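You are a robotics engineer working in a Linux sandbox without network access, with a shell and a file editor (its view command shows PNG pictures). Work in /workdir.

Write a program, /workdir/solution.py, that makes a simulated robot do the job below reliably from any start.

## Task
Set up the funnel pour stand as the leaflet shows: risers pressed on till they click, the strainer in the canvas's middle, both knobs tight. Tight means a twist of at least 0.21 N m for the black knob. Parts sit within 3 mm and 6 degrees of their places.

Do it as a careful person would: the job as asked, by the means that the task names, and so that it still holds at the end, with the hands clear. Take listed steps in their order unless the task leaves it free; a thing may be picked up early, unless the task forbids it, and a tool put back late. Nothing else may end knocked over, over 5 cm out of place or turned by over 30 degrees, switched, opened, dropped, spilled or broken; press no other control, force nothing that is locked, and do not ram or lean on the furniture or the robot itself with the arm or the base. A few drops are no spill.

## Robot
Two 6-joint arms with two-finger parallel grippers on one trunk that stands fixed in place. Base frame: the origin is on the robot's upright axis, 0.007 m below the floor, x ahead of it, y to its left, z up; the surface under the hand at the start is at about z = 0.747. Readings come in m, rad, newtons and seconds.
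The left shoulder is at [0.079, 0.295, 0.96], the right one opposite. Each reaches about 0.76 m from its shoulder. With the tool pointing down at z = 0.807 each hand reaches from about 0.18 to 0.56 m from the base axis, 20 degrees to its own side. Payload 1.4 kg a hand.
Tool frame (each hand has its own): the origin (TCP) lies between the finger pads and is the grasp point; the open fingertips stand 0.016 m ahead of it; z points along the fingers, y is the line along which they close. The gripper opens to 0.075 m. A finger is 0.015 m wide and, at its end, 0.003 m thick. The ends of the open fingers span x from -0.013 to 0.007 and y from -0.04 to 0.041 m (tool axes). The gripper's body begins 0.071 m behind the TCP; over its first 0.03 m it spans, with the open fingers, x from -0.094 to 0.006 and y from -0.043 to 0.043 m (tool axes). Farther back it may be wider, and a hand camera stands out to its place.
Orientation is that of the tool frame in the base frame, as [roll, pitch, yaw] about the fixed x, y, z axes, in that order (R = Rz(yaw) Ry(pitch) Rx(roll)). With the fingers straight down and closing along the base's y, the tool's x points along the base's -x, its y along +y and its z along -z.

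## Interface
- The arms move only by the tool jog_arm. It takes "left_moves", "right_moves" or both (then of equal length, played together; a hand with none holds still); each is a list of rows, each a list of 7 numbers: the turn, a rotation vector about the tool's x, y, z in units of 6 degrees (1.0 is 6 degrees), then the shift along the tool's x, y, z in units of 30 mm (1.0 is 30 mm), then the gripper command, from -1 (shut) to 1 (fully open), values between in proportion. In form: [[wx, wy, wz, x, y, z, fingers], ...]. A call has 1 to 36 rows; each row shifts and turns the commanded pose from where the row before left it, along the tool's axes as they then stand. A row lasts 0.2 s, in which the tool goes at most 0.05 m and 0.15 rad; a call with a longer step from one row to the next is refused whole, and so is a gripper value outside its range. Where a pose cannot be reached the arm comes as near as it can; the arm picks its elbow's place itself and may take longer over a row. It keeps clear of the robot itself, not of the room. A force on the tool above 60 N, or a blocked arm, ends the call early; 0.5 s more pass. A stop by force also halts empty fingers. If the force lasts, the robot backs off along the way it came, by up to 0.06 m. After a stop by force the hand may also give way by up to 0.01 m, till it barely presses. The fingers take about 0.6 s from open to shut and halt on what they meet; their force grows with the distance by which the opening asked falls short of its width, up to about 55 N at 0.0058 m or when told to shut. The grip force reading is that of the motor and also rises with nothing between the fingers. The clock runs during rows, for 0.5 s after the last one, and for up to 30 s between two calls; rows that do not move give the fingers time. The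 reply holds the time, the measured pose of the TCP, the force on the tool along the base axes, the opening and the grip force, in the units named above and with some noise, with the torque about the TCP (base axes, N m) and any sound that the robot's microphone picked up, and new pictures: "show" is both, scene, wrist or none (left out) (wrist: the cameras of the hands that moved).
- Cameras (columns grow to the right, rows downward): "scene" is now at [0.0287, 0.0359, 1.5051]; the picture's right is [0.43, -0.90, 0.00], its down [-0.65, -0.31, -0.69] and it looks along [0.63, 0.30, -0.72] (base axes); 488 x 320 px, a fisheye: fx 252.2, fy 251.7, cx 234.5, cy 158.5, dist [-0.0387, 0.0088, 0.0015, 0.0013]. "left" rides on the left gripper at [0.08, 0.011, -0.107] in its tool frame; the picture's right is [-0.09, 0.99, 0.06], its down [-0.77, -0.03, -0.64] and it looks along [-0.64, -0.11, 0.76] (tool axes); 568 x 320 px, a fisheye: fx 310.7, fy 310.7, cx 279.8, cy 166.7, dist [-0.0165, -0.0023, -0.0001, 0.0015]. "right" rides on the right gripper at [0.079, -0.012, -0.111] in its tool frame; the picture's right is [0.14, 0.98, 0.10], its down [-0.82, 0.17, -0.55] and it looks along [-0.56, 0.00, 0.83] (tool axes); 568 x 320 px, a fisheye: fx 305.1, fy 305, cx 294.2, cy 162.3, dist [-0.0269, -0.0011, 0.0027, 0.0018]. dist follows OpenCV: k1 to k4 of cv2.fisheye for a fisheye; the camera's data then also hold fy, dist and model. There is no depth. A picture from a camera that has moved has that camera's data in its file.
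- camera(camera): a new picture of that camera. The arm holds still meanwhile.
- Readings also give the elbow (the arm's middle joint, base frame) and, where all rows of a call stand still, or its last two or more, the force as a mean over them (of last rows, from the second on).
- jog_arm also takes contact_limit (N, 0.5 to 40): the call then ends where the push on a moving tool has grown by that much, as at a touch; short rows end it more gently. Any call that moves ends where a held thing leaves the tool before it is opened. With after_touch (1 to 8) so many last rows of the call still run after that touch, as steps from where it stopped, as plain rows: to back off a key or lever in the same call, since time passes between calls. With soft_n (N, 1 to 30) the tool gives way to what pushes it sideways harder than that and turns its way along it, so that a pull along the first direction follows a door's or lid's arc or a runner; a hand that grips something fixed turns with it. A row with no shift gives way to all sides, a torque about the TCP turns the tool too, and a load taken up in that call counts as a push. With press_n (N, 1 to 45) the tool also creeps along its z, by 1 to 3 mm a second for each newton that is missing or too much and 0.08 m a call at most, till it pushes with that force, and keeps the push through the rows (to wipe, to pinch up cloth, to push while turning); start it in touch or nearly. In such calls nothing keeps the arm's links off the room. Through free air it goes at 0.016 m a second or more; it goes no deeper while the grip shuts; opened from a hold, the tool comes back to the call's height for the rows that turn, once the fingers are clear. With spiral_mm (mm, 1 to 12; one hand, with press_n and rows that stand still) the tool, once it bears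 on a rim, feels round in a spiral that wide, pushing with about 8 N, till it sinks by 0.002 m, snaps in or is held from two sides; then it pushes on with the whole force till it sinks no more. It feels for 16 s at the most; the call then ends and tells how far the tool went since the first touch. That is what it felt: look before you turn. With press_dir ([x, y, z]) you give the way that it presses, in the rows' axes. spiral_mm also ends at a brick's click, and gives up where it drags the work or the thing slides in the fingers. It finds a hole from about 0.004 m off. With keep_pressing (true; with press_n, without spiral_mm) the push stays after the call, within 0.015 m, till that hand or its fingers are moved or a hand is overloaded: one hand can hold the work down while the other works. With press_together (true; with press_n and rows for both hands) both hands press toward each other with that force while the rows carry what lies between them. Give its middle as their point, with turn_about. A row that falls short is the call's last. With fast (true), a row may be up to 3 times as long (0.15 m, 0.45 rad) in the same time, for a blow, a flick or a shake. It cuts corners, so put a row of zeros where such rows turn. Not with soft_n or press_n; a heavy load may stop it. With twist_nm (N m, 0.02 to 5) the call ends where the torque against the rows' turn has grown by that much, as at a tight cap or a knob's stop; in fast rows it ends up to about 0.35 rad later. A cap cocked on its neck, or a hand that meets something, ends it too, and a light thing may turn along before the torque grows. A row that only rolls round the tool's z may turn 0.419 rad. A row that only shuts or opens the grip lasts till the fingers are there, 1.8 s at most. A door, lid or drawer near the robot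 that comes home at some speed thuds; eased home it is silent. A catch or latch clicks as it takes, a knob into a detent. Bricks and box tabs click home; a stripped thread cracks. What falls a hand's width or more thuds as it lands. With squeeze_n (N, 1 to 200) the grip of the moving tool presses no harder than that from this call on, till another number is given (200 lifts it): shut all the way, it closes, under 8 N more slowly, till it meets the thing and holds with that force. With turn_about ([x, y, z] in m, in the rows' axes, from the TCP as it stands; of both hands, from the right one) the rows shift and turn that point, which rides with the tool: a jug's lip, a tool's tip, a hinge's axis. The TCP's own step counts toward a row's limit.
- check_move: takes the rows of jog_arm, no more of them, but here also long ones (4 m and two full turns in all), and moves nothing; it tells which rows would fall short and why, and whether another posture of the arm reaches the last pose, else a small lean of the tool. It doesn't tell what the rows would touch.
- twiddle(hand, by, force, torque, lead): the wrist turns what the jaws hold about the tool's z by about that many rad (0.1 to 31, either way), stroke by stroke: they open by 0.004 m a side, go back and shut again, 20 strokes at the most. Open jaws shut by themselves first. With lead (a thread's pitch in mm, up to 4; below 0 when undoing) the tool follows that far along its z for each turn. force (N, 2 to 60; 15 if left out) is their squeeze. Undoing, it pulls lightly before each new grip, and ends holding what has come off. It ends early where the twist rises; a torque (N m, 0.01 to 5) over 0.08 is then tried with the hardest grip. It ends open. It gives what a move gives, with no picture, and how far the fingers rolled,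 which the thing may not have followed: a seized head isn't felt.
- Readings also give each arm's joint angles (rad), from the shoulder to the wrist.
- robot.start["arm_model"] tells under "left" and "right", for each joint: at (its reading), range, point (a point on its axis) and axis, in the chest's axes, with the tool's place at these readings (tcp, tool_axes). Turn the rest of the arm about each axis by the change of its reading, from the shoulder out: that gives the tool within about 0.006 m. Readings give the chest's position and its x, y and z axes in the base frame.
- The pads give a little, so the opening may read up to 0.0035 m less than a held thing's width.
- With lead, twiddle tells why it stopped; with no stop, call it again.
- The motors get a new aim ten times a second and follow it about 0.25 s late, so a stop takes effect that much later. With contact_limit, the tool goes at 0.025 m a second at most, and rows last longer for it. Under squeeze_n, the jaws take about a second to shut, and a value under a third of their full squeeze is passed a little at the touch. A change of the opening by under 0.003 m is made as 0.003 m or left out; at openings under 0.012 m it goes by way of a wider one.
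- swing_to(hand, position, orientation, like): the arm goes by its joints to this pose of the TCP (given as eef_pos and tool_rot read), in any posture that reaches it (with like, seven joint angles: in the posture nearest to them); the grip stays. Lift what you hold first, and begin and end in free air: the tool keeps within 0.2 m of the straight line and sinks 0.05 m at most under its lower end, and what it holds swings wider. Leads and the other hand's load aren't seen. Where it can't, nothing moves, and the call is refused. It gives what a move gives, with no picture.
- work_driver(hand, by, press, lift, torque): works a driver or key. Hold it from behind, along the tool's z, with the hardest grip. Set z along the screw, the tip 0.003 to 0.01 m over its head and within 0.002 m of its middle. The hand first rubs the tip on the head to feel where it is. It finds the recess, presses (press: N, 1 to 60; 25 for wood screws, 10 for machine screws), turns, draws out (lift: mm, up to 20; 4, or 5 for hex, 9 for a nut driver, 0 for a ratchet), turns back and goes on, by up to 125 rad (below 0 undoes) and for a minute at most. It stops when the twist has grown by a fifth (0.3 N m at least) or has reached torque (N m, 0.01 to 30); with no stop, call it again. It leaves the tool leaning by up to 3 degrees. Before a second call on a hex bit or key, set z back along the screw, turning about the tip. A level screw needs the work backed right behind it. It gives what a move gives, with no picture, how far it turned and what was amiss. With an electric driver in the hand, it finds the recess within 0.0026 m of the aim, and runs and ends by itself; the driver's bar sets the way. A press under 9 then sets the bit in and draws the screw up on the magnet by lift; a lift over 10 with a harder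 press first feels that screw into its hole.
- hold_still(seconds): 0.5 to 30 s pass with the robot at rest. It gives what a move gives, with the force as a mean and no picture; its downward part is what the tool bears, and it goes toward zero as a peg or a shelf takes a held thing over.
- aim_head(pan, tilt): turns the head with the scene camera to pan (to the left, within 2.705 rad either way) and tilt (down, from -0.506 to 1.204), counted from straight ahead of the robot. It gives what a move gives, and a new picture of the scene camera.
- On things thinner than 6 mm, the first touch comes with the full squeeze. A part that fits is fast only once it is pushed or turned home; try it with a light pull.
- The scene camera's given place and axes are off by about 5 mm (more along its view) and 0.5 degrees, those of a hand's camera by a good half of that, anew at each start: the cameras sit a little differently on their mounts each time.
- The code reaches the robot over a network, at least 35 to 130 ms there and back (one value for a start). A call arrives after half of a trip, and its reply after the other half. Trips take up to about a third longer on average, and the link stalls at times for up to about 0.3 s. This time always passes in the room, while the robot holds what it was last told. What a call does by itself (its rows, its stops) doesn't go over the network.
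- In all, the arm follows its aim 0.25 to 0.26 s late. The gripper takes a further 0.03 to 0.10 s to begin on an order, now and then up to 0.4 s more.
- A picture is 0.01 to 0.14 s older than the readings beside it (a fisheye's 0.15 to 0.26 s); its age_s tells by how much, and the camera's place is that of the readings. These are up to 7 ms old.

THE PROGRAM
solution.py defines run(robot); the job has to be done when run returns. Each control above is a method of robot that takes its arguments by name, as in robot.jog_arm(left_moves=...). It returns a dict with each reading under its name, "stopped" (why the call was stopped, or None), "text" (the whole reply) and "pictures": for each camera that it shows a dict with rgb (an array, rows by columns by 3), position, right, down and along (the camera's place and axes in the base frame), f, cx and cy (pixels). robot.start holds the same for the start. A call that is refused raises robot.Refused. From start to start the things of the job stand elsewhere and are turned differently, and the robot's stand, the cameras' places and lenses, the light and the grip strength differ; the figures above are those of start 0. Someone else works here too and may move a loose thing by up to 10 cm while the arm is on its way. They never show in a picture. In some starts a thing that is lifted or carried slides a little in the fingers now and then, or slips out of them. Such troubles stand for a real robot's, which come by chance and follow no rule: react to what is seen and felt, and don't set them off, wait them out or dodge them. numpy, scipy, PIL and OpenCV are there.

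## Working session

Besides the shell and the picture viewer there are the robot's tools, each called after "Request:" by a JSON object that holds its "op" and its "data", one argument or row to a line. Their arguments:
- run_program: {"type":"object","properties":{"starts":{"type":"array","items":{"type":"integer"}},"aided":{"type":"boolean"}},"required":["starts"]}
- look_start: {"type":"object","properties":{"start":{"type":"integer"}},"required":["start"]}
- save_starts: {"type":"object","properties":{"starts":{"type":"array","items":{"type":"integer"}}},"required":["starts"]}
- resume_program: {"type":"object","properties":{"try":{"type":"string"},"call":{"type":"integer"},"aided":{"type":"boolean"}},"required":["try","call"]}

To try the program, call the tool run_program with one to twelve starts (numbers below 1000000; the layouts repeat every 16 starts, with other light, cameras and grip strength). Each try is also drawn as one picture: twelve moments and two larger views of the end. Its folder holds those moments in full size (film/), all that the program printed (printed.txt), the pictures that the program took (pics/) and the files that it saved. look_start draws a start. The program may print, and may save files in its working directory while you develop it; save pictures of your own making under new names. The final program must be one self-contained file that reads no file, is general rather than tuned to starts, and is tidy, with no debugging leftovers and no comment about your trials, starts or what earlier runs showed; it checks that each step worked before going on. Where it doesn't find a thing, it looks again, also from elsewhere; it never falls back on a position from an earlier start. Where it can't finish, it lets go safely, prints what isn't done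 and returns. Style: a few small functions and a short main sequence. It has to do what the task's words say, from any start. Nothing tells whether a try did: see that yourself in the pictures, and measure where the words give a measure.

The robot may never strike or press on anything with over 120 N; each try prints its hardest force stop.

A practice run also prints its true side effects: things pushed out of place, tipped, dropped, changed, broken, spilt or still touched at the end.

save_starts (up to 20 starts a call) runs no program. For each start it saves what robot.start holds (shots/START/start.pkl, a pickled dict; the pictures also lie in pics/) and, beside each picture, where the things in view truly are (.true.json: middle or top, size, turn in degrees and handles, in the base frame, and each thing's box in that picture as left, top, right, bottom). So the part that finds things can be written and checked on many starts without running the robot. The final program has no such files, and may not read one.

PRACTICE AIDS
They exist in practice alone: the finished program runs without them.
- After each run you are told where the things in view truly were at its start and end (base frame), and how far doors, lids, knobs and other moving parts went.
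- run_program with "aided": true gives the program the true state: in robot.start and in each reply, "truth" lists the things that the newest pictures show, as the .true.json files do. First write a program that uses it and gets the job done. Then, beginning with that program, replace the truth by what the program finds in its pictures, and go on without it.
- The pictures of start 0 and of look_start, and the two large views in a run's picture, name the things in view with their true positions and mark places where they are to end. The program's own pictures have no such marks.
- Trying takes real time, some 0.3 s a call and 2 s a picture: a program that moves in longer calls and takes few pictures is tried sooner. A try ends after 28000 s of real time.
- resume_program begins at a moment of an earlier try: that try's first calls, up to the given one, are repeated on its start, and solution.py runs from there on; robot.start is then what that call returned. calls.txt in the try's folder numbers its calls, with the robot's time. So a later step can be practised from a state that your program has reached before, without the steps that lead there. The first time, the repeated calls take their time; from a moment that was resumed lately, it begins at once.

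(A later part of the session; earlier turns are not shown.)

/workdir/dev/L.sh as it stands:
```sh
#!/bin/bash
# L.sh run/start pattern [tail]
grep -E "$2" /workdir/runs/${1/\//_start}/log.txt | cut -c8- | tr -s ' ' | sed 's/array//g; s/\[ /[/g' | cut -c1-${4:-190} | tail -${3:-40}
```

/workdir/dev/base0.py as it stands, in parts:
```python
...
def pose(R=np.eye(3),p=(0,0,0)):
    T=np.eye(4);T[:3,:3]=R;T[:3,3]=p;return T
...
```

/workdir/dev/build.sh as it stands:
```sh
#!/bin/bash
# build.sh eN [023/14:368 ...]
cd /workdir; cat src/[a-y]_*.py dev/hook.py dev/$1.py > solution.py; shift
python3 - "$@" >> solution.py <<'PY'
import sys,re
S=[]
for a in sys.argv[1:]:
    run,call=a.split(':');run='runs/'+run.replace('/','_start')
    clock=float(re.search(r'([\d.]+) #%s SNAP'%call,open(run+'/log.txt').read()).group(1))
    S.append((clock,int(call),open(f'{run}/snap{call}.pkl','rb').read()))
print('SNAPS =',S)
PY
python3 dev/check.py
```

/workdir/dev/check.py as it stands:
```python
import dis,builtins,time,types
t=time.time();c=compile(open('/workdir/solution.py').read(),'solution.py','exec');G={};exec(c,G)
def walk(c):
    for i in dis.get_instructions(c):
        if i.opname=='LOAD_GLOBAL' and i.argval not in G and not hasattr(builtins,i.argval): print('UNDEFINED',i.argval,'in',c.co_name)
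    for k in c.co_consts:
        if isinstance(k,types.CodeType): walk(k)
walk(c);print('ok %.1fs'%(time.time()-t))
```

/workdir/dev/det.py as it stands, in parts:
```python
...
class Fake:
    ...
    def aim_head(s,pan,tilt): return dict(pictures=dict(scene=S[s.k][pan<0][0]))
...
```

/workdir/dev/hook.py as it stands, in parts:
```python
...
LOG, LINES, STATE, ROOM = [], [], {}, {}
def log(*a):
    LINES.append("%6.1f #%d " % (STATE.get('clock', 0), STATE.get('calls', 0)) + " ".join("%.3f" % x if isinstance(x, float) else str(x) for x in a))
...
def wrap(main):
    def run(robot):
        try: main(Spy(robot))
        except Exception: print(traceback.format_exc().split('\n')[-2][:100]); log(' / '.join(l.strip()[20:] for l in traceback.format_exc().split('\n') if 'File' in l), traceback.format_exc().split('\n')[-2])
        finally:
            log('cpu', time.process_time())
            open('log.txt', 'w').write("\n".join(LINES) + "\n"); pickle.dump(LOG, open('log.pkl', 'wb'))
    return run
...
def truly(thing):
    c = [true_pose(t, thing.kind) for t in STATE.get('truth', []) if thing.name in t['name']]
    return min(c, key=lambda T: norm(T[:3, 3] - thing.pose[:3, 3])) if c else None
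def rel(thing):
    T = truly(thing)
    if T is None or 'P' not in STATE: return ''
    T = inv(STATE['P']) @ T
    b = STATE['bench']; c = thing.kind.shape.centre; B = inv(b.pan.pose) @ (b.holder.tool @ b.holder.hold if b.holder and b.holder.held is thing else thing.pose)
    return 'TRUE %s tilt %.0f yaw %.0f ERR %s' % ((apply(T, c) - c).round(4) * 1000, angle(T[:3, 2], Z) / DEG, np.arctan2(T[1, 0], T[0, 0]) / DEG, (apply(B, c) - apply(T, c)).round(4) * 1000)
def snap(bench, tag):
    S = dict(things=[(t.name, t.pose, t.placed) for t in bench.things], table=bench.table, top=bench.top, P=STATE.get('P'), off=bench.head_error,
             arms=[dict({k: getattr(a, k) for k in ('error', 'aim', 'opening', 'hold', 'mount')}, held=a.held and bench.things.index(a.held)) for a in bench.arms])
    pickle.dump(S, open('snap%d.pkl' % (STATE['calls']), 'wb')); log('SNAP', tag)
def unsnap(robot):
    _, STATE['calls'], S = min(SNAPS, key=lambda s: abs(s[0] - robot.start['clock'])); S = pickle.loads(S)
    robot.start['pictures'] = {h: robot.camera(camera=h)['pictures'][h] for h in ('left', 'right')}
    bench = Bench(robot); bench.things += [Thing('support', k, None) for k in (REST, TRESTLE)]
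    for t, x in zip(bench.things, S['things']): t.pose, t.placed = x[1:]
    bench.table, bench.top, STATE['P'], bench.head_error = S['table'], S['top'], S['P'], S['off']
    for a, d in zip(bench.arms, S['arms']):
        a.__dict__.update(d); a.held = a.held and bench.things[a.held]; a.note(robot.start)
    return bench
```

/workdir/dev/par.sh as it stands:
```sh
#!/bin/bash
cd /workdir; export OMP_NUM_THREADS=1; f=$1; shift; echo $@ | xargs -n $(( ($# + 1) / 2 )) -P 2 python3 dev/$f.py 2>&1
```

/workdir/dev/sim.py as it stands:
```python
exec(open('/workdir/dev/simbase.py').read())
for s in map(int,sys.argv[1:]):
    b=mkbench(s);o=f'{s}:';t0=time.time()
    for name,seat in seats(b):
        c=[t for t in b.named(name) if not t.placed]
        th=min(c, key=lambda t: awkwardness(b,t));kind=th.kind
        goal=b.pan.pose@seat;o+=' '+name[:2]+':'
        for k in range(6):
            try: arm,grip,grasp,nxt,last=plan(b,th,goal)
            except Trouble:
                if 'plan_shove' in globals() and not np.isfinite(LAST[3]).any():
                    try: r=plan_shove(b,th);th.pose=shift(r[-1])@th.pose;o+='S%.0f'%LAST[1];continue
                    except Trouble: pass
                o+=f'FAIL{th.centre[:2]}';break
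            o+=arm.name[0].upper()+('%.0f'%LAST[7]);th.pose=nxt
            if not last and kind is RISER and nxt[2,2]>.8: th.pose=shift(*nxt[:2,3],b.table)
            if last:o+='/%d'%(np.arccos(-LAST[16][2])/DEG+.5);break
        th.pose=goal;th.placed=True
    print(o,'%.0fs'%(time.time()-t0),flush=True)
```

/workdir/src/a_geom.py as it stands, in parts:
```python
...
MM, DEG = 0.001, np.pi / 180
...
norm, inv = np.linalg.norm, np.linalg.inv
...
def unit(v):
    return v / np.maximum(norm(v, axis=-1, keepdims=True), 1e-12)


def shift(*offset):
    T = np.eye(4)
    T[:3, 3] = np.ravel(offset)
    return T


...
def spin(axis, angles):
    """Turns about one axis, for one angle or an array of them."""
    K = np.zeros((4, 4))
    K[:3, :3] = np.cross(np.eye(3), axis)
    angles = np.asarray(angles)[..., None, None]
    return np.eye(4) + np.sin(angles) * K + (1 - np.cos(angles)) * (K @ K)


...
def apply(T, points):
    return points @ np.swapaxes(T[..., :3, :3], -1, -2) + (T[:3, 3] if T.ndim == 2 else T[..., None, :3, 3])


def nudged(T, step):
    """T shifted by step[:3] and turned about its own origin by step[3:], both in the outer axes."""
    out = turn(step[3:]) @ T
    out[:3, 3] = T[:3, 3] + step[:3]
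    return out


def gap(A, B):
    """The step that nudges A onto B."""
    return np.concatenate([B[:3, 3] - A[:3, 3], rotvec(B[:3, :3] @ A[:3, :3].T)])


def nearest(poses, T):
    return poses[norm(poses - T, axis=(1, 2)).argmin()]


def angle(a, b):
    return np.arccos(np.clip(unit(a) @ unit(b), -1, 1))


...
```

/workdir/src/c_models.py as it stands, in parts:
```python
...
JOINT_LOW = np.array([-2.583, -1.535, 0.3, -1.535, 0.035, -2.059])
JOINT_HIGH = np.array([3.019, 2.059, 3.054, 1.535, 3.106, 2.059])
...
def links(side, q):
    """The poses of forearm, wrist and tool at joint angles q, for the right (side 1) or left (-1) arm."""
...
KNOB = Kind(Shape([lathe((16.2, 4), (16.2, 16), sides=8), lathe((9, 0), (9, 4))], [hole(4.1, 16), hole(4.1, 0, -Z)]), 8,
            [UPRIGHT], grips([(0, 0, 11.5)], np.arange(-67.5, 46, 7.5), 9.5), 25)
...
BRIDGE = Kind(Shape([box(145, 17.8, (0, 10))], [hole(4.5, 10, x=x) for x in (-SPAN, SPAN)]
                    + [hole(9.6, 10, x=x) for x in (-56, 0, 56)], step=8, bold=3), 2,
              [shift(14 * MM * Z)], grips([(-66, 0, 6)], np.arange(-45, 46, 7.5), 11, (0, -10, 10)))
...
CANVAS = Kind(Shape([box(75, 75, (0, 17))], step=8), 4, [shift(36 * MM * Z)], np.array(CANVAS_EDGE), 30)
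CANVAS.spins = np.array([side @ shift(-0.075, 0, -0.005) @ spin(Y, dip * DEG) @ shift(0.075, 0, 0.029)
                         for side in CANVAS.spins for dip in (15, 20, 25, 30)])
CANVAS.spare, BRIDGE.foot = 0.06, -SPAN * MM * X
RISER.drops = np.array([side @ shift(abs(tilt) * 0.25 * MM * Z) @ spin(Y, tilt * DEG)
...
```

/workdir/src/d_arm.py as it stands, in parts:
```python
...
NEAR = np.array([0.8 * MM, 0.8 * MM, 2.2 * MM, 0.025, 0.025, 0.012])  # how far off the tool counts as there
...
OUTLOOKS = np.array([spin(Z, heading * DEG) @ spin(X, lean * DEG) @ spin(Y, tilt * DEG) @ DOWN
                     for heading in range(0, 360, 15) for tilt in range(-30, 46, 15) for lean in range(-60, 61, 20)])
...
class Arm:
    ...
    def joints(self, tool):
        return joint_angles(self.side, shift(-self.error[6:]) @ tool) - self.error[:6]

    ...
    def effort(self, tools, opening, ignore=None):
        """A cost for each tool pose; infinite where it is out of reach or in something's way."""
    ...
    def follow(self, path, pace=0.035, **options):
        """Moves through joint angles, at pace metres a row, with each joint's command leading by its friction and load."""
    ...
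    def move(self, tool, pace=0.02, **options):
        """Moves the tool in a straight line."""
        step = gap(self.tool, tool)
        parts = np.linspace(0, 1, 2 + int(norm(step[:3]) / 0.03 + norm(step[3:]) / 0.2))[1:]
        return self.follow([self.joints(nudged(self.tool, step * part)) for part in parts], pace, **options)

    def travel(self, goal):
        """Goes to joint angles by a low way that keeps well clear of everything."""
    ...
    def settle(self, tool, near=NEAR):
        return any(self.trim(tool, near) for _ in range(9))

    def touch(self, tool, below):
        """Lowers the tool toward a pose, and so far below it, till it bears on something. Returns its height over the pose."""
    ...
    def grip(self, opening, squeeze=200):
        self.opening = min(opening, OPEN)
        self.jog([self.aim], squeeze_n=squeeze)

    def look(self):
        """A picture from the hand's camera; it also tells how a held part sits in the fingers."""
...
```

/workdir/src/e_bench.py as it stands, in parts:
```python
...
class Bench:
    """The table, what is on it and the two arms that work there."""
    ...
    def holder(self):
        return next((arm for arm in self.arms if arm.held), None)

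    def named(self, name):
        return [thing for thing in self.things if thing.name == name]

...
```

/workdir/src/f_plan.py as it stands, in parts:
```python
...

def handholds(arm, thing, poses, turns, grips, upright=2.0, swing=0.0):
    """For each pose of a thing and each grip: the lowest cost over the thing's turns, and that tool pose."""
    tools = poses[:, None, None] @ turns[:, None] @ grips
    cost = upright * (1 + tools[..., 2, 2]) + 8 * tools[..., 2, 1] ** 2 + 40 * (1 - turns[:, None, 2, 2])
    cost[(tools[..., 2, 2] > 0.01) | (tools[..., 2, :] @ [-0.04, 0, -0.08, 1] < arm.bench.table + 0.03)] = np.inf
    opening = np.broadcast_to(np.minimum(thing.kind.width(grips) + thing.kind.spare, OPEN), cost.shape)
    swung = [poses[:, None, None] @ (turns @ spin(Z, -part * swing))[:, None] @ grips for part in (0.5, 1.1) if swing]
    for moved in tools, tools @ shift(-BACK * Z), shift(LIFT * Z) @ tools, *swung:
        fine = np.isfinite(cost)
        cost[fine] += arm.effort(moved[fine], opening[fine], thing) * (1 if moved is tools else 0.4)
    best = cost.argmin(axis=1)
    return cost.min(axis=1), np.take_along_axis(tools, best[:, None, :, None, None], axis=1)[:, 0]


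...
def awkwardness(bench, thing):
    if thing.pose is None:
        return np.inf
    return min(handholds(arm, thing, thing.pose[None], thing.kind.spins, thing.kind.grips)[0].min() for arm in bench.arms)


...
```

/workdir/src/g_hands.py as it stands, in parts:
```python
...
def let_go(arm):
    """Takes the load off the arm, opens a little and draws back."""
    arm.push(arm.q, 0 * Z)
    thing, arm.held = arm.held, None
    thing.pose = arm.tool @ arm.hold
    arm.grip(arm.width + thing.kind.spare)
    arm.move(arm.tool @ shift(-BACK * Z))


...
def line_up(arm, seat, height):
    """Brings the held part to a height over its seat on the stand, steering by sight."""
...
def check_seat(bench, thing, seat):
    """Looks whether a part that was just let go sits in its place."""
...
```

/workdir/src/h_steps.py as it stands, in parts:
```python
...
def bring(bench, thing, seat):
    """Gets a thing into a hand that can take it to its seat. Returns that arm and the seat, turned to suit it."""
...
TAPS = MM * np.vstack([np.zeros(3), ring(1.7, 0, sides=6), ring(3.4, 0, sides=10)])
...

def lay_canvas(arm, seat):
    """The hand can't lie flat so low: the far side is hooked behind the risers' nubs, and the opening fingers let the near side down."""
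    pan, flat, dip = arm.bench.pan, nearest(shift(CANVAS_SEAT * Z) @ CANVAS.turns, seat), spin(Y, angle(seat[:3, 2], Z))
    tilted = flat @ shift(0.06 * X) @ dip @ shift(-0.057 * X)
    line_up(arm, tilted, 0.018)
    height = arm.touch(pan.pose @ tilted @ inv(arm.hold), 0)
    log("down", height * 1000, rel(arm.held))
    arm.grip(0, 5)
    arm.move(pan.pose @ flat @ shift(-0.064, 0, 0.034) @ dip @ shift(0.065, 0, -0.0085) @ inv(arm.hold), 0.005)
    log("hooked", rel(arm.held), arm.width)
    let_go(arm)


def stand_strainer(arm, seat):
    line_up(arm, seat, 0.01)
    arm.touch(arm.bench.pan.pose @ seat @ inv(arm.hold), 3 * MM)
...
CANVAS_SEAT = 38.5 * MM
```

```bash
cd /workdir && cat > dev/e18.py <<'E'
def main(robot):
    bench = unsnap(robot); arm = bench.holder
    arm.move(shift(0.15 * Z) @ arm.tool)
    rng = np.random.default_rng(0)
    q = rng.uniform(JOINT_LOW + .1, JOINT_HIGH - .1, (400000, 6))
    T = links(arm.side, q)[2] @ arm.hold
    eye = np.array([.04, 0, 1.5]); c = T[:, :3, 3]
    for k, want in enumerate((1.0, 0.7)):
        cost = norm(c - [.3, 0, 1.25], axis=1) * 10 + 5 * abs((-T[:, :3, 2] * unit(eye - c)).sum(1) - want) + .1 * abs(q - arm.q).sum(1)
        i = cost.argmin(); log(cost[i], c[i])
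        arm.follow([q[i]])
        d = c[i] - eye
        robot.aim_head(pan=float(np.arctan2(d[1], d[0])), tilt=float(np.arctan2(-d[2], norm(d[:2]))))
run = wrap(main)
E
dev/build.sh e18 035/14:383
```

```text
ok 0.5s
```

Request:
{"op": "resume_program", "data": {
  "try": "035_start14",
  "call": 383,
  "aided": true
}}

```text
start 14: the program ran to its end; ended at 743 s after 7 calls; force stops 0; side effects: rig canvas is still touched; picture: runs/036_start14/film.png
truly, at the start (base frame, m): drip pan middle [0.458, 0.031, 0.751], turned 76.0 degrees; primed canvas middle [0.51, 0.323, 0.779], turned 79.0 degrees; pink strainer middle [0.395, -0.275, 0.746], turned -174.0 degrees; square post middle [0.284, 0.239, 0.744], turned 70.0 degrees; square post middle [0.392, 0.333, 0.744], turned 83.0 degrees; oak bridge middle [0.281, -0.003, 0.753], turned 99.0 degrees; purple funnel middle [0.636, -0.226, 0.767], turned 1.0 degrees; white funnel middle [0.523, -0.379, 0.767], turned -164.0 degrees; teal funnel middle [0.383, -0.184, 0.767], turned -177.0 degrees; yellow riser middle [0.237, -0.297, 0.749], turned -103.0 degrees; yellow riser middle [0.267, -0.408, 0.749], turned -25.0 degrees; yellow riser middle [0.213, -0.203, 0.749], turned 113.0 degrees; yellow riser middle [0.348, -0.378, 0.749], turned -20.0 degrees; black knob middle [0.213, -0.345, 0.742], turned 131.0 degrees; black knob middle [0.585, -0.33, 0.742], turned -145.0 degrees; wooden trestle middle [0.274, -0.018, 0.741], turned -83.0 degrees
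truly, at the end (base frame, m): drip pan middle [0.458, 0.031, 0.751], turned 76.0 degrees; primed canvas middle [0.267, -0.021, 1.226], turned 76.0 degrees; pink strainer middle [0.395, -0.275, 0.746], turned -174.0 degrees; square post middle [0.284, 0.239, 0.744], turned 70.0 degrees; square post middle [0.392, 0.333, 0.744], turned 83.0 degrees; oak bridge middle [0.281, -0.003, 0.753], turned 99.0 degrees; purple funnel middle [0.636, -0.226, 0.767], turned 1.0 degrees; white funnel middle [0.523, -0.379, 0.767], turned -164.0 degrees; teal funnel middle [0.383, -0.184, 0.767], turned -177.0 degrees; yellow riser middle [0.489, -0.02, 0.762], turned 97.0 degrees; yellow riser middle [0.427, 0.082, 0.762], turned 75.0 degrees; yellow riser middle [0.407, 0.0, 0.762], turned 179.0 degrees; yellow riser middle [0.509, 0.061, 0.761], turned 59.0 degrees; black knob middle [0.213, -0.345, 0.742], turned 131.0 degrees; black knob middle [0.585, -0.33, 0.742], turned -145.0 degrees
```

```bash
cd /workdir && ls runs/036_start14/pics; python3 - <<'E'
import glob,cv2,numpy as np
f=sorted(glob.glob('/workdir/runs/036_start14/pics/*scene.png'))[-2:]
cv2.imwrite('/tmp/m.png',np.hstack([cv2.resize(cv2.imread(x)[60:280,130:350],None,fx=3,fy=3,interpolation=cv2.INTER_CUBIC) for x in f]))
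E
```

```text
428_right.json
428_right.png
429_left.json
429_left.png
430_right.json
430_right.png
433_scene.json
433_scene.png
435_scene.json
435_scene.png
```

View /tmp/m.png

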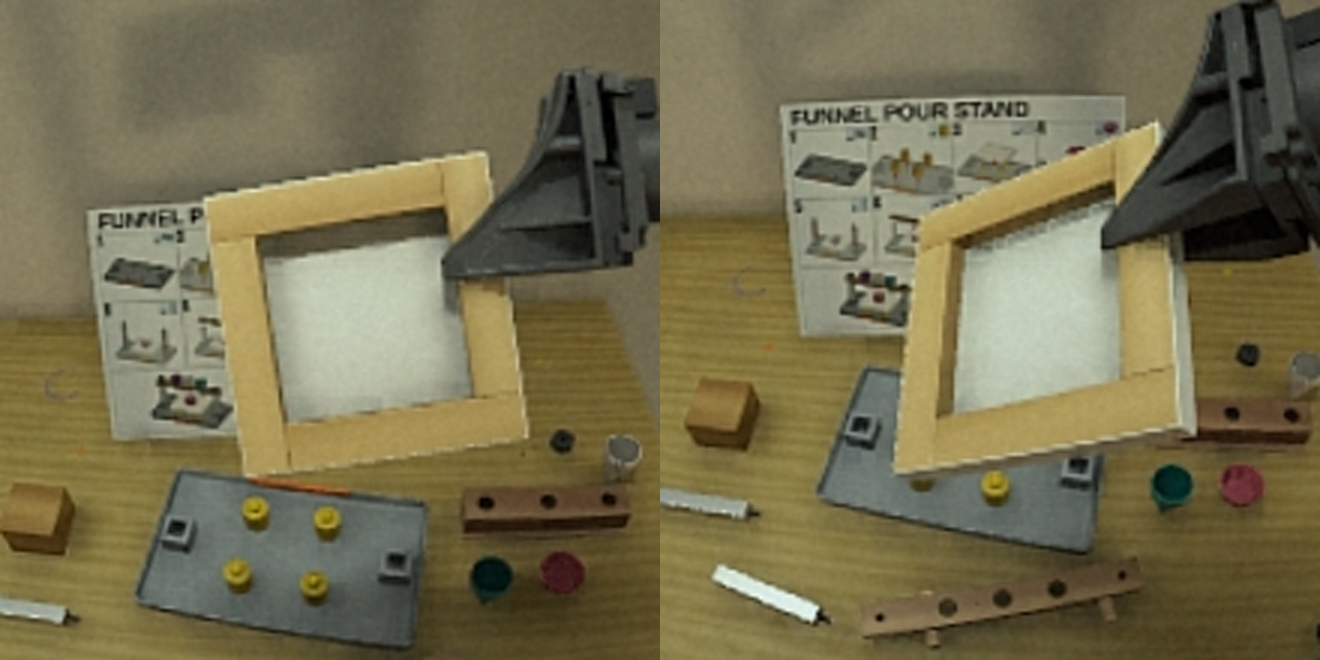

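```bash
cd /workdir && cat > dev/e18.py <<'E'
def main(robot):
    bench = unsnap(robot); arm = bench.holder; pan = bench.pan; canvas, = bench.named('canvas'); goal = shift(CANVAS_SEAT * Z)
    if arm:
        arm, seat = bring(bench, canvas, goal)
        flat, dip = nearest(shift(CANVAS_SEAT * Z) @ CANVAS.turns, seat), spin(Y, angle(seat[:3, 2], Z))
        tilted = flat @ shift(0.055 * X) @ dip @ shift(-0.051 * X)
        line_up(arm, tilted, 0.018)
        height = arm.touch(pan.pose @ tilted @ inv(arm.hold), 0)
        log("down", height * 1000, rel(canvas))
        back = pan.pose @ flat @ shift(-0.01, 0, -0.002) @ inv(flat) @ tilted @ inv(arm.hold)
        arm.move(back, 0.005)
        log("hooked", rel(canvas), STATE['P'][:2, 3] * 1000)
        way = (pan.pose @ flat)[:3, :3] @ [-0.008, 0, -0.04]
        for k in range(1, 7):
            arm.grip(0.0175 + 0.0031 * k, 5)
            log("open", rel(canvas), arm.width * 1000)
            arm.move(shift(way * k / 6) @ back, 0.004)
            log("lower", rel(canvas), STATE['P'][:2, 3] * 1000)
        let_go(arm)
        check_seat(bench, canvas, goal)
    else:
        canvas.placed = False
        arm = bench.arms[0]
        off = (pan.pose[:3, :3] @ [0, -0.012, 0])
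        tools = shift(apply(pan.pose, 0.06 * Z) + off) @ OUTLOOKS @ shift(-0.016 * Z)
        tool = tools[(arm.effort(shift(.01 * Z) @ tools, 0.05) + 5 * (1 + tools[:, 2, 2]) + 50 * tools[:, 2, 1] ** 2).argmin()]
        arm.opening = 0.05
        arm.travel(arm.joints(shift(0.015 * Z) @ tool))
        h = arm.touch(tool, 0.012)
        log('touch', h * 1000, rel(canvas), arm.reply['right_wrist_force'])
        for k in (.5, 1, 1.3):
            arm.move(shift(-off * k + (h - .002) * Z) @ tool, 0.004)
            log('drag', gap(tool, arm.tool) * 1000, rel(canvas), STATE['P'][:2, 3] * 1000, arm.reply['right_wrist_force'])
        arm.move(shift(0.04 * Z) @ arm.tool)
        check_seat(bench, canvas, goal)
run = wrap(main)
E
dev/build.sh e18 035/14:383 035/14:407
```

```text
ok 0.6s
```

Request:
{"op": "resume_program", "data": {
  "try": "035_start14",
  "call": 383,
  "aided": true
}}

```text
start 14: the program ran to its end; ended at 785 s after 32 calls; force stops 0; side effects: none; picture: runs/037_start14/film.png
truly, at the start (base frame, m): drip pan middle [0.458, 0.031, 0.751], turned 76.0 degrees; primed canvas middle [0.51, 0.323, 0.779], turned 79.0 degrees; pink strainer middle [0.395, -0.275, 0.746], turned -174.0 degrees; square post middle [0.284, 0.239, 0.744], turned 70.0 degrees; square post middle [0.392, 0.333, 0.744], turned 83.0 degrees; oak bridge middle [0.281, -0.003, 0.753], turned 99.0 degrees; purple funnel middle [0.636, -0.226, 0.767], turned 1.0 degrees; white funnel middle [0.523, -0.379, 0.767], turned -164.0 degrees; teal funnel middle [0.383, -0.184, 0.767], turned -177.0 degrees; yellow riser middle [0.237, -0.297, 0.749], turned -103.0 degrees; yellow riser middle [0.267, -0.408, 0.749], turned -25.0 degrees; yellow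 riser middle [0.213, -0.203, 0.749], turned 113.0 degrees; yellow riser middle [0.348, -0.378, 0.749], turned -20.0 degrees; black knob middle [0.213, -0.345, 0.742], turned 131.0 degrees; black knob middle [0.585, -0.33, 0.742], turned -145.0 degrees; wooden trestle middle [0.274, -0.018, 0.741], turned -83.0 degrees
truly, at the end (base frame, m): drip pan middle [0.458, 0.031, 0.751], turned 76.0 degrees; primed canvas middle [0.541, 0.01, 0.769], turned -14.0 degrees; pink strainer middle [0.395, -0.275, 0.746], turned -174.0 degrees; square post middle [0.284, 0.239, 0.744], turned 70.0 degrees; square post middle [0.392, 0.333, 0.744], turned 83.0 degrees; oak bridge middle [0.281, -0.003, 0.753], turned 99.0 degrees; purple funnel middle [0.636, -0.226, 0.767], turned 1.0 degrees; teal funnel middle [0.383, -0.184, 0.767], turned -177.0 degrees; yellow riser middle [0.427, 0.082, 0.762], turned 75.0 degrees; yellow riser middle [0.407, 0.0, 0.762], turned 179.0 degrees; yellow riser middle [0.509, 0.061, 0.761], turned 59.0 degrees; black knob middle [0.213, -0.345, 0.742], turned 131.0 degrees; black knob middle [0.585, -0.33, 0.742], turned -145.0 degrees; wooden trestle middle [0.274, -0.018, 0.741], turned -83.0 degrees; leaflet middle [0.738, 0.04, 0.866], turned -91.0 degrees; funnel stand middle [0.482, -0.278, 0.752], turned -97.0 degrees
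```

Request:
{"op": "resume_program", "data": {
  "try": "035_start14",
  "call": 407,
  "aided": true
}}

```text
start 14: the program ran to its end; ended at 783 s after 9 calls; force stops 0; side effects: rig canvas is still touched; picture: runs/038_start14/film.png
truly, at the start (base frame, m): drip pan middle [0.458, 0.031, 0.751], turned 76.0 degrees; primed canvas middle [0.51, 0.323, 0.779], turned 79.0 degrees; pink strainer middle [0.395, -0.275, 0.746], turned -174.0 degrees; square post middle [0.284, 0.239, 0.744], turned 70.0 degrees; square post middle [0.392, 0.333, 0.744], turned 83.0 degrees; oak bridge middle [0.281, -0.003, 0.753], turned 99.0 degrees; purple funnel middle [0.636, -0.226, 0.767], turned 1.0 degrees; white funnel middle [0.523, -0.379, 0.767], turned -164.0 degrees; teal funnel middle [0.383, -0.184, 0.767], turned -177.0 degrees; yellow riser middle [0.237, -0.297, 0.749], turned -103.0 degrees; yellow riser middle [0.267, -0.408, 0.749], turned -25.0 degrees; yellow riser middle [0.213, -0.203, 0.749], turned 113.0 degrees; yellow riser middle [0.348, -0.378, 0.749], turned -20.0 degrees; black knob middle [0.213, -0.345, 0.742], turned 131.0 degrees; black knob middle [0.585, -0.33, 0.742], turned -145.0 degrees; wooden trestle middle [0.274, -0.018, 0.741], turned -83.0 degrees
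truly, at the end (base frame, m): drip pan middle [0.458, 0.031, 0.751], turned 76.0 degrees; primed canvas middle [0.469, 0.028, 0.786], turned -12.0 degrees; pink strainer middle [0.395, -0.275, 0.746], turned -174.0 degrees; square post middle [0.284, 0.239, 0.744], turned 70.0 degrees; square post middle [0.392, 0.333, 0.744], turned 83.0 degrees; oak bridge middle [0.281, -0.003, 0.753], turned 99.0 degrees; purple funnel middle [0.636, -0.226, 0.767], turned 1.0 degrees; teal funnel middle [0.383, -0.184, 0.767], turned -177.0 degrees; yellow riser middle [0.427, 0.082, 0.762], turned 75.0 degrees; yellow riser middle [0.509, 0.061, 0.761], turned 59.0 degrees; black knob middle [0.213, -0.345, 0.742], turned 131.0 degrees; wooden trestle middle [0.274, -0.018, 0.741], turned -83.0 degrees; leaflet middle [0.738, 0.04, 0.866], turned -91.0 degrees; wooden rest middle [0.509, 0.327, 0.759], turned -97.0 degrees; funnel stand middle [0.482, -0.278, 0.752], turned -97.0 degrees
KeyError: 'bench'
```

```bash
cd /workdir && dev/L.sh 037/14 "^.{7}#[0-9]+ [a-zA-Z]|>" 70 220;  dev/L.sh 038/14 "^.{7}#[0-9]+ [a-zA-Z]|>" 70 220
```

```text
#386 plan canvas take [0. inf] put [11.9 12.5] total 11.882 spot 0 arm 0 grip 30 0.000 [0.2 0.9 -0.4] [0.9 -0.2 -0.4] [0.4 0.1 0.8]
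#388 anchor 0.592 [0.6 0.6 0.9 11.2 1.6 -1.1]
#389 head 0.494 [0.6 1.1 0. -0. -0. 0.2] 0.614 [8.7 0. -6.4 -0. 52.6 0. ]
#389 line [-8.3 -3.5 16.5 2.1 9.3 -47.7] TRUE [-5.1 -4.4 94.5] tilt 25 yaw -94 ERR [-0.3 -0.7 -0.8]
#393 anchor 0.451 [-0.5 -1. 1. 10.5 6.1 0.6]
#394 head 0.510 [1.1 -3.8 0. -0. -0. -0.4] 0.626 [0.9 0. -2.6 -0. 10.2 0. ]
#394 line [-2.6 0.9 -2.1 2.9 2.5 -9.1] TRUE [0.7 -11.2 74.5] tilt 25 yaw -91 ERR [-0.5 1.5 0.7]
#397 down -2.571 TRUE [0.5 -14.3 58.5] tilt 24 yaw -92 ERR [-1. 1.9 -0.5]
#398 hooked TRUE [-0. -8.2 60.5] tilt 24 yaw -91 ERR [-0.9 1. 0.4] [458. 31.]
#399 open TRUE [-0.5 -31. 49.5] tilt 24 yaw -86 ERR [-0.9 23.4 11. ] 20.600
#400 lower TRUE [-0.3 -85.6 26.5] tilt 21 yaw -90 ERR [-1.1 86.9 23.6] [458. 31.]
#401 open TRUE [-0.3 -85.6 26.5] tilt 21 yaw -90 ERR [-0.3 87.2 22.4] 23.500
#402 lower TRUE [-0.3 -85.6 26.5] tilt 21 yaw -90 ERR [2.1 86.9 18.5] [458. 31.]
#403 open TRUE [-0.3 -85.6 26.5] tilt 21 yaw -90 ERR [3.5 86.8 19. ] 26.700
#404 lower TRUE [-0.3 -85.6 26.5] tilt 21 yaw -90 ERR [-0.1 86.5 9.9] [458. 31.]
#405 open TRUE [-0.3 -85.6 26.5] tilt 21 yaw -90 ERR [-0. 86.5 10.1] 29.600
#406 lower TRUE [-0.3 -85.6 26.5] tilt 21 yaw -90 ERR [0.6 86.2 8.1] [458. 31.]
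#407 open TRUE [-0.3 -85.6 26.5] tilt 21 yaw -90 ERR [0.4 85.5 8.7] 32.500
#408 lower TRUE [-0.3 -85.6 26.5] tilt 21 yaw -90 ERR [-1. 89.3 -3. ] [458. 31.]
#409 open TRUE [-0.3 -85.6 26.5] tilt 21 yaw -90 ERR [-1.3 88.7 -2.4] 35.700
#410 lower TRUE [-0.3 -85.6 26.5] tilt 21 yaw -90 ERR [3. 93. -9.] [458. 31.]
#415 anchor 0.462 [0.4 1.7 -0.3 1. 0.2 -1.3]
#415 check canvas 0.192 [-0.1 0. 0. ] 0.275 [-11.3 -22.1 1.8 -3.1 1.2 3. ] TRUE [-0.3 -85.6 26.5] tilt 21 yaw -90 ERR [-1.8 85.2 13.2]
#415 cpu 2.461
#416 line 1359, in run / line 1420, in main / line 1376, in rel KeyError: 'bench'
#416 cpu 0.746
```

```bash
cd /workdir && cat > /tmp/ed.py <<'E'
exec(open('/workdir/dev/ed.py').read())
sub('''CANVAS.spins = np.array([side @ shift(-0.075, 0, -0.005) @ spin(Y, dip * DEG) @ shift(0.075, 0, 0.029)
                         for side in CANVAS.spins for dip in (15, 20, 25, 30)])''',
'''CANVAS.spins = np.array([side @ shift(-0.049, 0, 0.017) @ spin(Y, dip * DEG) @ shift(0.049, 0, -0.017 - 0.19 * dip * MM)
                         for side in CANVAS.spins for dip in (15, 20, 25, 30, 35)])''')
sub("def handholds(arm, thing, poses, turns, grips, upright=2.0, swing=0.0):","def handholds(arm, thing, poses, turns, grips, upright=2.0, swing=0.0):")
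sub("CANVAS.spare, BRIDGE.foot = 0.06,","CANVAS.spare, BRIDGE.foot = 0.022,")
sub("    arm.grip(arm.width + thing.kind.spare)","    arm.grip(arm.width + 0.014)")
redef('def lay_canvas(', '''
def lay_canvas(arm, seat):
    """The hand can't lie flat so low. The far side is hooked behind the risers' nubs; then, as the hand sinks, the canvas prises the fingers apart."""
    pan, flat = arm.bench.pan, nearest(shift(CANVAS_SEAT * Z) @ CANVAS.turns, seat)
    tilted = flat @ shift(0.055 * X) @ spin(Y, angle(seat[:3, 2], Z)) @ shift(-0.052 * X)
    line_up(arm, tilted, 0.016)
    arm.settle(pan.pose @ tilted @ inv(arm.hold), 1.5 * NEAR)
    log("down", rel(arm.held))
    arm.grip(0, 5)
    start, end = arm.tool, pan.pose @ shift(flat[:3, :3] @ [-0.006, 0, -0.003]) @ seat @ inv(arm.hold)
    for part in (0.25, 0.5, 0.75, 1, 1):
        arm.move(nudged(start, part * gap(start, end)), 0.005)
        log("hooked", rel(arm.held), arm.width, gap(arm.tool, end)[:3] * 1000, STATE['P'][:2, 3] * 1000, arm.reply[arm.name + '_wrist_force'])
    let_go(arm)
''')
sub("    bench = Bench(robot); bench.things +=","    STATE['bench'] = bench = Bench(robot); bench.things +=")
E
python3 /tmp/ed.py; python3 - <<'E'
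s=open('/workdir/dev/e18.py').read()
i=s.index("        flat, dip");j=s.index("        check_seat")
open('/workdir/dev/e18.py','w').write(s[:i]+"        lay_canvas(arm, seat)\n"+s[j:])
E
dev/build.sh e18 035/14:383 035/14:407; cat dev/sim1.py; ONLY=canvas dev/par.sh sim1 0 1 2 3 4 5 6 7 8 9 10 11 12 13 14 15
```

```text
ok 1.3s
exec(open('/workdir/dev/sim.py').read().replace("        for k in range(6):","        for k in range(6*(name==os.environ['ONLY'])):").replace("o+=' '+name[:2]+':'","o+=' '*(name==os.environ['ONLY'])"))
8: L25/61 0s
0: L29/55 0s
1: R25/61 0s
9: L24/65 0s
2: L25/60 0s
10: R24/65 0s
11: L27/56 0s
3: R27/55 0s
12: L25/61 0s
4: L23/65 0s
13: R25/61 0s
5: L25/61 1s
14: R26/65 0s
6: L28/55 0s
15: R25/60 0s
7: L24/65 0s
```

Request:
{"op": "resume_program", "data": {
  "try": "035_start14",
  "call": 383,
  "aided": true
}}

```text
start 14: the program ran to its end; ended at 770 s after 22 calls; force stops 0; side effects: none; picture: runs/039_start14/film.png
truly, at the start (base frame, m): drip pan middle [0.458, 0.031, 0.751], turned 76.0 degrees; primed canvas middle [0.51, 0.323, 0.779], turned 79.0 degrees; pink strainer middle [0.395, -0.275, 0.746], turned -174.0 degrees; square post middle [0.284, 0.239, 0.744], turned 70.0 degrees; square post middle [0.392, 0.333, 0.744], turned 83.0 degrees; oak bridge middle [0.281, -0.003, 0.753], turned 99.0 degrees; purple funnel middle [0.636, -0.226, 0.767], turned 1.0 degrees; white funnel middle [0.523, -0.379, 0.767], turned -164.0 degrees; teal funnel middle [0.383, -0.184, 0.767], turned -177.0 degrees; yellow riser middle [0.237, -0.297, 0.749], turned -103.0 degrees; yellow riser middle [0.267, -0.408, 0.749], turned -25.0 degrees; yellow riser middle [0.213, -0.203, 0.749], turned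 113.0 degrees; yellow riser middle [0.348, -0.378, 0.749], turned -20.0 degrees; black knob middle [0.213, -0.345, 0.742], turned 131.0 degrees; black knob middle [0.585, -0.33, 0.742], turned -145.0 degrees; wooden trestle middle [0.274, -0.018, 0.741], turned -83.0 degrees
truly, at the end (base frame, m): drip pan middle [0.458, 0.031, 0.751], turned 76.0 degrees; primed canvas middle [0.457, 0.032, 0.781], turned -14.0 degrees; pink strainer middle [0.395, -0.275, 0.746], turned -174.0 degrees; square post middle [0.284, 0.239, 0.744], turned 70.0 degrees; square post middle [0.392, 0.333, 0.744], turned 83.0 degrees; oak bridge middle [0.281, -0.003, 0.753], turned 99.0 degrees; purple funnel middle [0.636, -0.226, 0.767], turned 1.0 degrees; teal funnel middle [0.383, -0.184, 0.767], turned -177.0 degrees; yellow riser middle [0.427, 0.081, 0.762], turned 75.0 degrees; yellow riser middle [0.509, 0.061, 0.761], turned 59.0 degrees; black knob middle [0.213, -0.345, 0.742], turned 131.0 degrees; black knob middle [0.585, -0.33, 0.742], turned -145.0 degrees; wooden trestle middle [0.274, -0.018, 0.741], turned -83.0 degrees; leaflet middle [0.738, 0.04, 0.866], turned -91.0 degrees; funnel stand middle [0.482, -0.278, 0.752], turned -97.0 degrees; wooden rest middle [0.509, 0.327, 0.759], turned -96.0 degrees
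```

Request:
{"op": "resume_program", "data": {
  "try": "035_start14",
  "call": 407,
  "aided": true
}}

```text
start 14: the program ran to its end; ended at 794 s after 14 calls; force stops 0; side effects: none; picture: runs/040_start14/film.png
truly, at the start (base frame, m): drip pan middle [0.458, 0.031, 0.751], turned 76.0 degrees; primed canvas middle [0.51, 0.323, 0.779], turned 79.0 degrees; pink strainer middle [0.395, -0.275, 0.746], turned -174.0 degrees; square post middle [0.284, 0.239, 0.744], turned 70.0 degrees; square post middle [0.392, 0.333, 0.744], turned 83.0 degrees; oak bridge middle [0.281, -0.003, 0.753], turned 99.0 degrees; purple funnel middle [0.636, -0.226, 0.767], turned 1.0 degrees; white funnel middle [0.523, -0.379, 0.767], turned -164.0 degrees; teal funnel middle [0.383, -0.184, 0.767], turned -177.0 degrees; yellow riser middle [0.237, -0.297, 0.749], turned -103.0 degrees; yellow riser middle [0.267, -0.408, 0.749], turned -25.0 degrees; yellow riser middle [0.213, -0.203, 0.749], turned 113.0 degrees; yellow riser middle [0.348, -0.378, 0.749], turned -20.0 degrees; black knob middle [0.213, -0.345, 0.742], turned 131.0 degrees; black knob middle [0.585, -0.33, 0.742], turned -145.0 degrees; wooden trestle middle [0.274, -0.018, 0.741], turned -83.0 degrees
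truly, at the end (base frame, m): drip pan middle [0.458, 0.031, 0.751], turned 76.0 degrees; primed canvas middle [0.463, 0.029, 0.786], turned -12.0 degrees; pink strainer middle [0.395, -0.275, 0.746], turned -174.0 degrees; square post middle [0.284, 0.239, 0.744], turned 70.0 degrees; square post middle [0.392, 0.333, 0.744], turned 83.0 degrees; oak bridge middle [0.281, -0.003, 0.753], turned 99.0 degrees; purple funnel middle [0.636, -0.226, 0.767], turned 1.0 degrees; teal funnel middle [0.383, -0.184, 0.767], turned -177.0 degrees; yellow riser middle [0.428, 0.082, 0.762], turned 74.0 degrees; yellow riser middle [0.509, 0.061, 0.761], turned 59.0 degrees; black knob middle [0.213, -0.345, 0.742], turned 131.0 degrees; black knob middle [0.585, -0.33, 0.742], turned -145.0 degrees; wooden trestle middle [0.274, -0.018, 0.741], turned -83.0 degrees; leaflet middle [0.738, 0.04, 0.866], turned -91.0 degrees; funnel stand middle [0.482, -0.278, 0.752], turned -97.0 degrees; wooden rest middle [0.509, 0.327, 0.759], turned -97.0 degrees
```

```bash
cd /workdir && dev/L.sh 039/14 "^.{7}#[0-9]+ [a-zA-Z]|>" 70 220;  dev/L.sh 040/14 "^.{7}#[0-9]+ [a-zA-Z]|>" 70 220
```

```text
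#386 plan canvas take [0. inf] put [11.6 13.4] total 11.639 spot 0 arm 0 grip 30 0.000 [0.2 0.9 -0.5] [0.9 -0.2 -0.4] [0.4 0.1 0.8]
#388 anchor 0.518 [-0. 0.5 0.7 11.4 7. 1.1]
#389 head 0.517 [1.7 0.8 0. 0. -0. -0. ] 0.610 [9.2 0. -7.5 -0. 56.8 0. ]
#389 line [-12.1 -6.7 13.8 -17.7 13.7 -47.7] TRUE [-9. -1.2 89.5] tilt 26 yaw -94 ERR [-0.2 0. -0.1]
#392 anchor 0.458 [0.3 -0.9 0.5 10.2 4. -0.1]
#393 head 0.507 [1. -4.2 -0. -0. -0. -0.6] 0.633 [0.4 0. -1. -0. 12. 0. ]
#393 line [-0.6 1. -2. -3.1 -0.8 -10.1] TRUE [1. -12.1 73.5] tilt 25 yaw -91 ERR [-0.1 1.5 0.1]
#394 down TRUE [-0. -12.4 59.5] tilt 25 yaw -91 ERR [-0.8 1.8 -0.3]
#396 hooked TRUE [-0. -12.4 57.5] tilt 23 yaw -90 ERR [-1.5 2.4 -0.4] 0.017 [-25.3 6.5 -43.9] [458. 31.] [0.5, -0.9, 4.5]
#397 hooked TRUE [-1.5 -6.5 53.5] tilt 16 yaw -89 ERR [-2.8 5. -4.7] 0.019 [-16.2 6.8 -34.5] [458. 31.] [1.1, -2.7, 4.3]
#398 hooked TRUE [-2.4 -2.7 46.5] tilt 8 yaw -88 ERR [-3.1 8.9 -13.9] 0.024 [-8.3 6.2 -18.7] [458. 31.] [0.8, -4.4, 4.9]
#399 hooked TRUE [-0. -0. 41.5] tilt 2 yaw -89 ERR [-2.1 10.7 -20.5] 0.026 [-4.8 2.1 -7.8] [458. 31.] [0.4, -9.2, 4.1]
#400 hooked TRUE [0.7 1.2 40.5] tilt 2 yaw -90 ERR [-0.1 11.2 -19.2] 0.026 [-3.5 -0.2 -8.5] [458. 31.] [4.9, 6.6, -3.9]
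#405 anchor 0.641 [0.3 1.8 -0. 1.5 -2.3 -2.2]
#405 check canvas 0.681 [-0.4 0.6 0. ] 0.723 [-0.7 1.1 0. 3.6 1.3 -2.1] TRUE [0.7 1.2 38.5] tilt 0 yaw -90 ERR [-2.9 -1.7 0.6]
#405 cpu 2.868
#415 touch 4.669 TRUE [-0.2 -11.4 43.5] tilt 6 yaw -88 ERR [0.2 11.4 -5. ] [-2.9, -1.7, 4.9]
#416 drag [0.3 0.1 5.8 7.9 -28.9 -2.7] TRUE [-1.2 -11.6 42.5] tilt 6 yaw -88 ERR [1.2 11.6 -4. ] [458. 31.] [12.2, 5.2, 0.0]
#417 drag [-9. 2.8 5.6 3.2 -12.9 -7.4] TRUE [-0.7 -5.3 43.5] tilt 5 yaw -88 ERR [0.7 5.3 -5. ] [458. 31.] [4.8, 0.9, -0.6]
#418 drag [-12.5 6.4 5.9 11. -21.9 0.1] TRUE [0.2 -5.1 43.5] tilt 5 yaw -88 ERR [-0.2 5.1 -5. ] [458. 31.] [10.1, 5.2, -0.3]
#421 anchor 0.582 [-0.8 0.5 -0.2 2.6 -1.8 0.8]
#421 check canvas 0.329 [0.2 0.2 0.1] 0.654 [3.9 -1.5 2. 4.9 28.8 39.7] TRUE [-0.7 -5.3 43.5] tilt 5 yaw -88 ERR [0.4 4.6 -4.9]
#421 cpu 1.285
```

```bash
cd /workdir && grep -E "SNAP (holding (knob|bridge)|bridge|knob)" runs/0[23]*/log.txt; dev/L.sh 028/0 "^.{7}#[0-9]+ [a-zA-Z]|>" 32 200
```

```text
runs/028_start0/log.txt: 331.8 #164 SNAP holding bridge
runs/028_start0/log.txt: 376.1 #193 SNAP bridge
runs/028_start0/log.txt: 398.8 #210 SNAP holding knob
runs/028_start8/log.txt: 355.6 #162 SNAP holding bridge
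runs/028_start8/log.txt: 391.2 #185 SNAP bridge
runs/028_start8/log.txt: 420.3 #203 SNAP holding knob
runs/028_start8/log.txt: 436.7 #213 SNAP knob on stud
runs/028_start8/log.txt: 827.6 #315 SNAP knob
runs/028_start8/log.txt: 858.1 #335 SNAP holding knob
runs/031_start8/log.txt: 420.5 #209 SNAP holding bridge
runs/031_start8/log.txt: 467.2 #238 SNAP bridge
runs/031_start8/log.txt: 498.8 #259 SNAP holding knob
runs/031_start8/log.txt: 517.3 #271 SNAP knob on stud
#210 hold 0.474 [-3.52 -0.69 9.12 -3.48 61.31 -0.78]
#210 plan knob take [inf 0.] put [0.63 0.13] total 0.264 spot 0 arm 1 grip 16 0.000 [0.14 0.23 -0.96] [0.01 -0.29 -0.96] [0.5 0.07 0.92]
#210 SNAP holding knob
#210 range -15.000 7.500 45.000
#211 > jog_arm left hand out of reach, approached as far as the arm can: row 11 (row 11: joint 6 at its end (1 is at the shoulder); short by 0.012 m and 0.017 rad)
#213 hold 0.572 [-1.49 -0.13 1.21 3.13 -61.81 1.52]
#213 anchor 0.488 [1.31 -3.63 0.78 -14.3 4.83 -4.22]
#213 line [-42.72 14.73 98.16 81. -65.09 -159.57] TRUE [119.3 -43.1 252. ] tilt 6 yaw -14
#214 > jog_arm left hand out of reach, approached as far as the arm can: row 2 (row 2: joint 6 at its end (1 is at the shoulder); short by 0.009 m and 0.035 rad)
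#216 > jog_arm left hand out of reach, approached as far as the arm can: row 2 (row 2: joint 6 at its end (1 is at the shoulder); short by 0.007 m and 0.035 rad)
#218 hold 0.598 [-0.5 -0.04 -0.17 1.54 -53.05 4.08]
#218 anchor 0.512 [-0.35 1.64 1.49 11.07 0.04 -4.17]
#218 line [-25.46 10.44 72.26 107.33 -44.85 -152.03] TRUE [123.6 -26.2 226. ] tilt 5 yaw -13
#219 > jog_arm left hand out of reach, approached as far as the arm can: row 2 (row 2: joint 6 at its end (1 is at the shoulder); short by 0.015 m and 0.07 rad)
#221 > jog_arm left hand out of reach, approached as far as the arm can: row 2 (row 2: joint 6 at its end (1 is at the shoulder); short by 0.01 m and 0.052 rad)
#223 hold 0.593 [-0.93 -0.04 0.51 -0.35 -24.93 1.94]
#223 anchor 0.533 [0.53 0.79 1.86 7.84 -4.2 3.68]
#223 line [-15.93 9.09 55.69 101.74 -30.59 -149.28] TRUE [125.7 -16.2 211. ] tilt 4 yaw -13
#224 > jog_arm left hand out of reach, approached as far as the arm can: row 1 (row 1: joint 6 at its end (1 is at the shoulder); short by 0.004 m and 0.017 rad)
#226 > jog_arm left hand out of reach, approached as far as the arm can: row 2 (row 2: joint 6 at its end (1 is at the shoulder); short by 0.011 m and 0.087 rad)
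#228 hold 0.605 [0.2 0.02 -0.1 -0.6 1.32 3.15]
#228 anchor 0.526 [-0.02 1.64 0.67 9.02 0.07 2.2 ]
#228 line [-10.93 8.7 50.77 69.2 -42.7 -147.09] TRUE [125.8 -11.2 205. ] tilt 4 yaw -13
#229 > jog_arm left hand out of reach, approached as far as the arm can: row 1 (row 1: joint 6 at its end (1 is at the shoulder); short by 0.008 m and 0.035 rad)
#231 > jog_arm left hand out of reach, approached as far as the arm can: row 1 (row 1: joint 6 at its end (1 is at the shoulder); short by 0.008 m and 0.035 rad)
#233 hold 0.574 [-0.53 -0.13 0.17 -0.39 -18.4 2.19]
#233 anchor 0.523 [0.19 0.13 -0.01 3.51 -3.77 -1.28]
#233 line [-8.05 8.41 48.89 80.16 -42.94 -148.33] TRUE [126.9 -9.2 203. ] tilt 4 yaw -13
#234 > jog_arm left hand out of reach, approached as far as the arm can: row 2 (row 2: joint 6 at its end (1 is at the shoulder); short by 0.003 m and 0.035 rad)
#236 > jog_arm left hand out of reach, approached as far as the arm can: row 3 (row 3: joint 6 at its end (1 is at the shoulder); short by 0.01 m and 0.07 rad)
#237 line 1362, in run / line 1408, in main / line 1297, in screw_knob / line 1162, in line_up <run_path>.Trouble: the knob doesn't get over its place
#237 cpu 39.962
```

```bash
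cd /workdir && cat > dev/e19.py <<'E'
def tr(name): return [(np.round(apply(inv(STATE['P']), np.array(t['centre'])) * 1000, 1), t['tilt']) for t in STATE['truth'] if name in t['name']]
def main(robot):
    bench = unsnap(robot); pan = bench.pan
    knob = bench.holder.held if bench.holder else min(bench.named('knob'), key=lambda t: awkwardness(bench, t))
    arm, seat = bring(bench, knob, shift(.125, 0, .1445)); snap(bench, 'holding')
    line_up(arm, seat, 0.013)
    log('parts', tr('bridge'), tr('post'))
    err = (apply(inv(pan.pose), knob.centre) - apply(inv(STATE['P']) @ truly(knob), KNOB.shape.centre))
    tool = pan.pose @ shift(err) @ seat @ inv(arm.hold)
    for offset in TAPS[:12]:
        arm.settle(shift(offset + 0.01 * Z) @ tool, NEAR * [1, 1, 1, 1.5, 1.5, 1])
        height = arm.touch(shift(offset) @ tool, 2 * MM)
        log("felt", offset * 1000, gap(tool, arm.tool) * 1000, rel(knob), tr('bridge'))
        snap(bench, 'tap')
    arm.look()
run = wrap(main)
E
dev/build.sh e19 028/8:185 028/0:193
```

```text
ok 0.6s
```

Request:
{"op": "resume_program", "data": {
  "try": "028_start8",
  "call": 185,
  "aided": true
}}

```text
start 8: the program ran to its end; ended at 636 s after 173 calls; force stops 0; side effects: rig nut0 is still touched; picture: runs/041_start8/film.png
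truly, at the start (base frame, m): drip pan middle [0.538, -0.104, 0.761], turned -88.0 degrees; primed canvas middle [0.577, 0.169, 0.789], turned 61.0 degrees; pink strainer middle [0.262, -0.434, 0.757], turned -8.0 degrees; square post middle [0.345, 0.198, 0.754], turned 72.0 degrees; square post middle [0.454, 0.172, 0.754], turned 44.0 degrees; oak bridge middle [0.36, -0.025, 0.763], turned 90.0 degrees; purple funnel middle [0.635, -0.41, 0.777], turned -163.0 degrees; white funnel middle [0.329, -0.442, 0.777], turned -25.0 degrees; teal funnel middle [0.433, -0.563, 0.777], turned 68.0 degrees; yellow riser middle [0.463, -0.305, 0.759], turned -171.0 degrees; yellow riser middle [0.317, -0.326, 0.759], turned -103.0 degrees; yellow riser middle [0.297, -0.228, 0.759], turned -160.0 degrees; yellow riser middle [0.38, -0.499, 0.759], turned -92.0 degrees; black knob middle [0.267, -0.532, 0.752], turned -85.0 degrees; black knob middle [0.615, -0.476, 0.752], turned -141.0 degrees; wooden trestle middle [0.367, -0.044, 0.751], turned -88.0 degrees
truly, at the end (base frame, m): drip pan middle [0.538, -0.104, 0.761], turned -88.0 degrees; primed canvas middle [0.579, 0.168, 0.789], turned 60.0 degrees; square post middle [0.542, -0.229, 0.823], turned 92.0 degrees; square post middle [0.534, 0.021, 0.823], turned -88.0 degrees; oak bridge middle [0.539, -0.104, 0.882], turned -88.0 degrees; purple funnel middle [0.635, -0.41, 0.777], turned -163.0 degrees; yellow riser middle [0.463, -0.305, 0.759], turned -171.0 degrees; yellow riser middle [0.317, -0.326, 0.759], turned -103.0 degrees; yellow riser middle [0.297, -0.228, 0.759], turned -160.0 degrees; black knob middle [0.543, -0.229, 0.901], turned -65.0 degrees; black knob middle [0.615, -0.476, 0.752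], turned -141.0 degrees; funnel stand middle [0.541, -0.402, 0.762], turned -111.0 degrees; leaflet middle [0.824, -0.21, 0.877], turned -98.0 degrees; wooden trestle middle [0.367, -0.044, 0.751], turned -88.0 degrees; wooden rest middle [0.583, 0.17, 0.769], turned -101.0 degrees; white box right lid wing middle [0.422, 0.805, 0.745], turned to 0.0 degrees (shut 90.0, open 0.0)
truly, parts that move: white box right lid wing turns from 90 (shut) to 0 (open) degrees: 0 at the start, 0 to 0 on the way, 0 at the end
```

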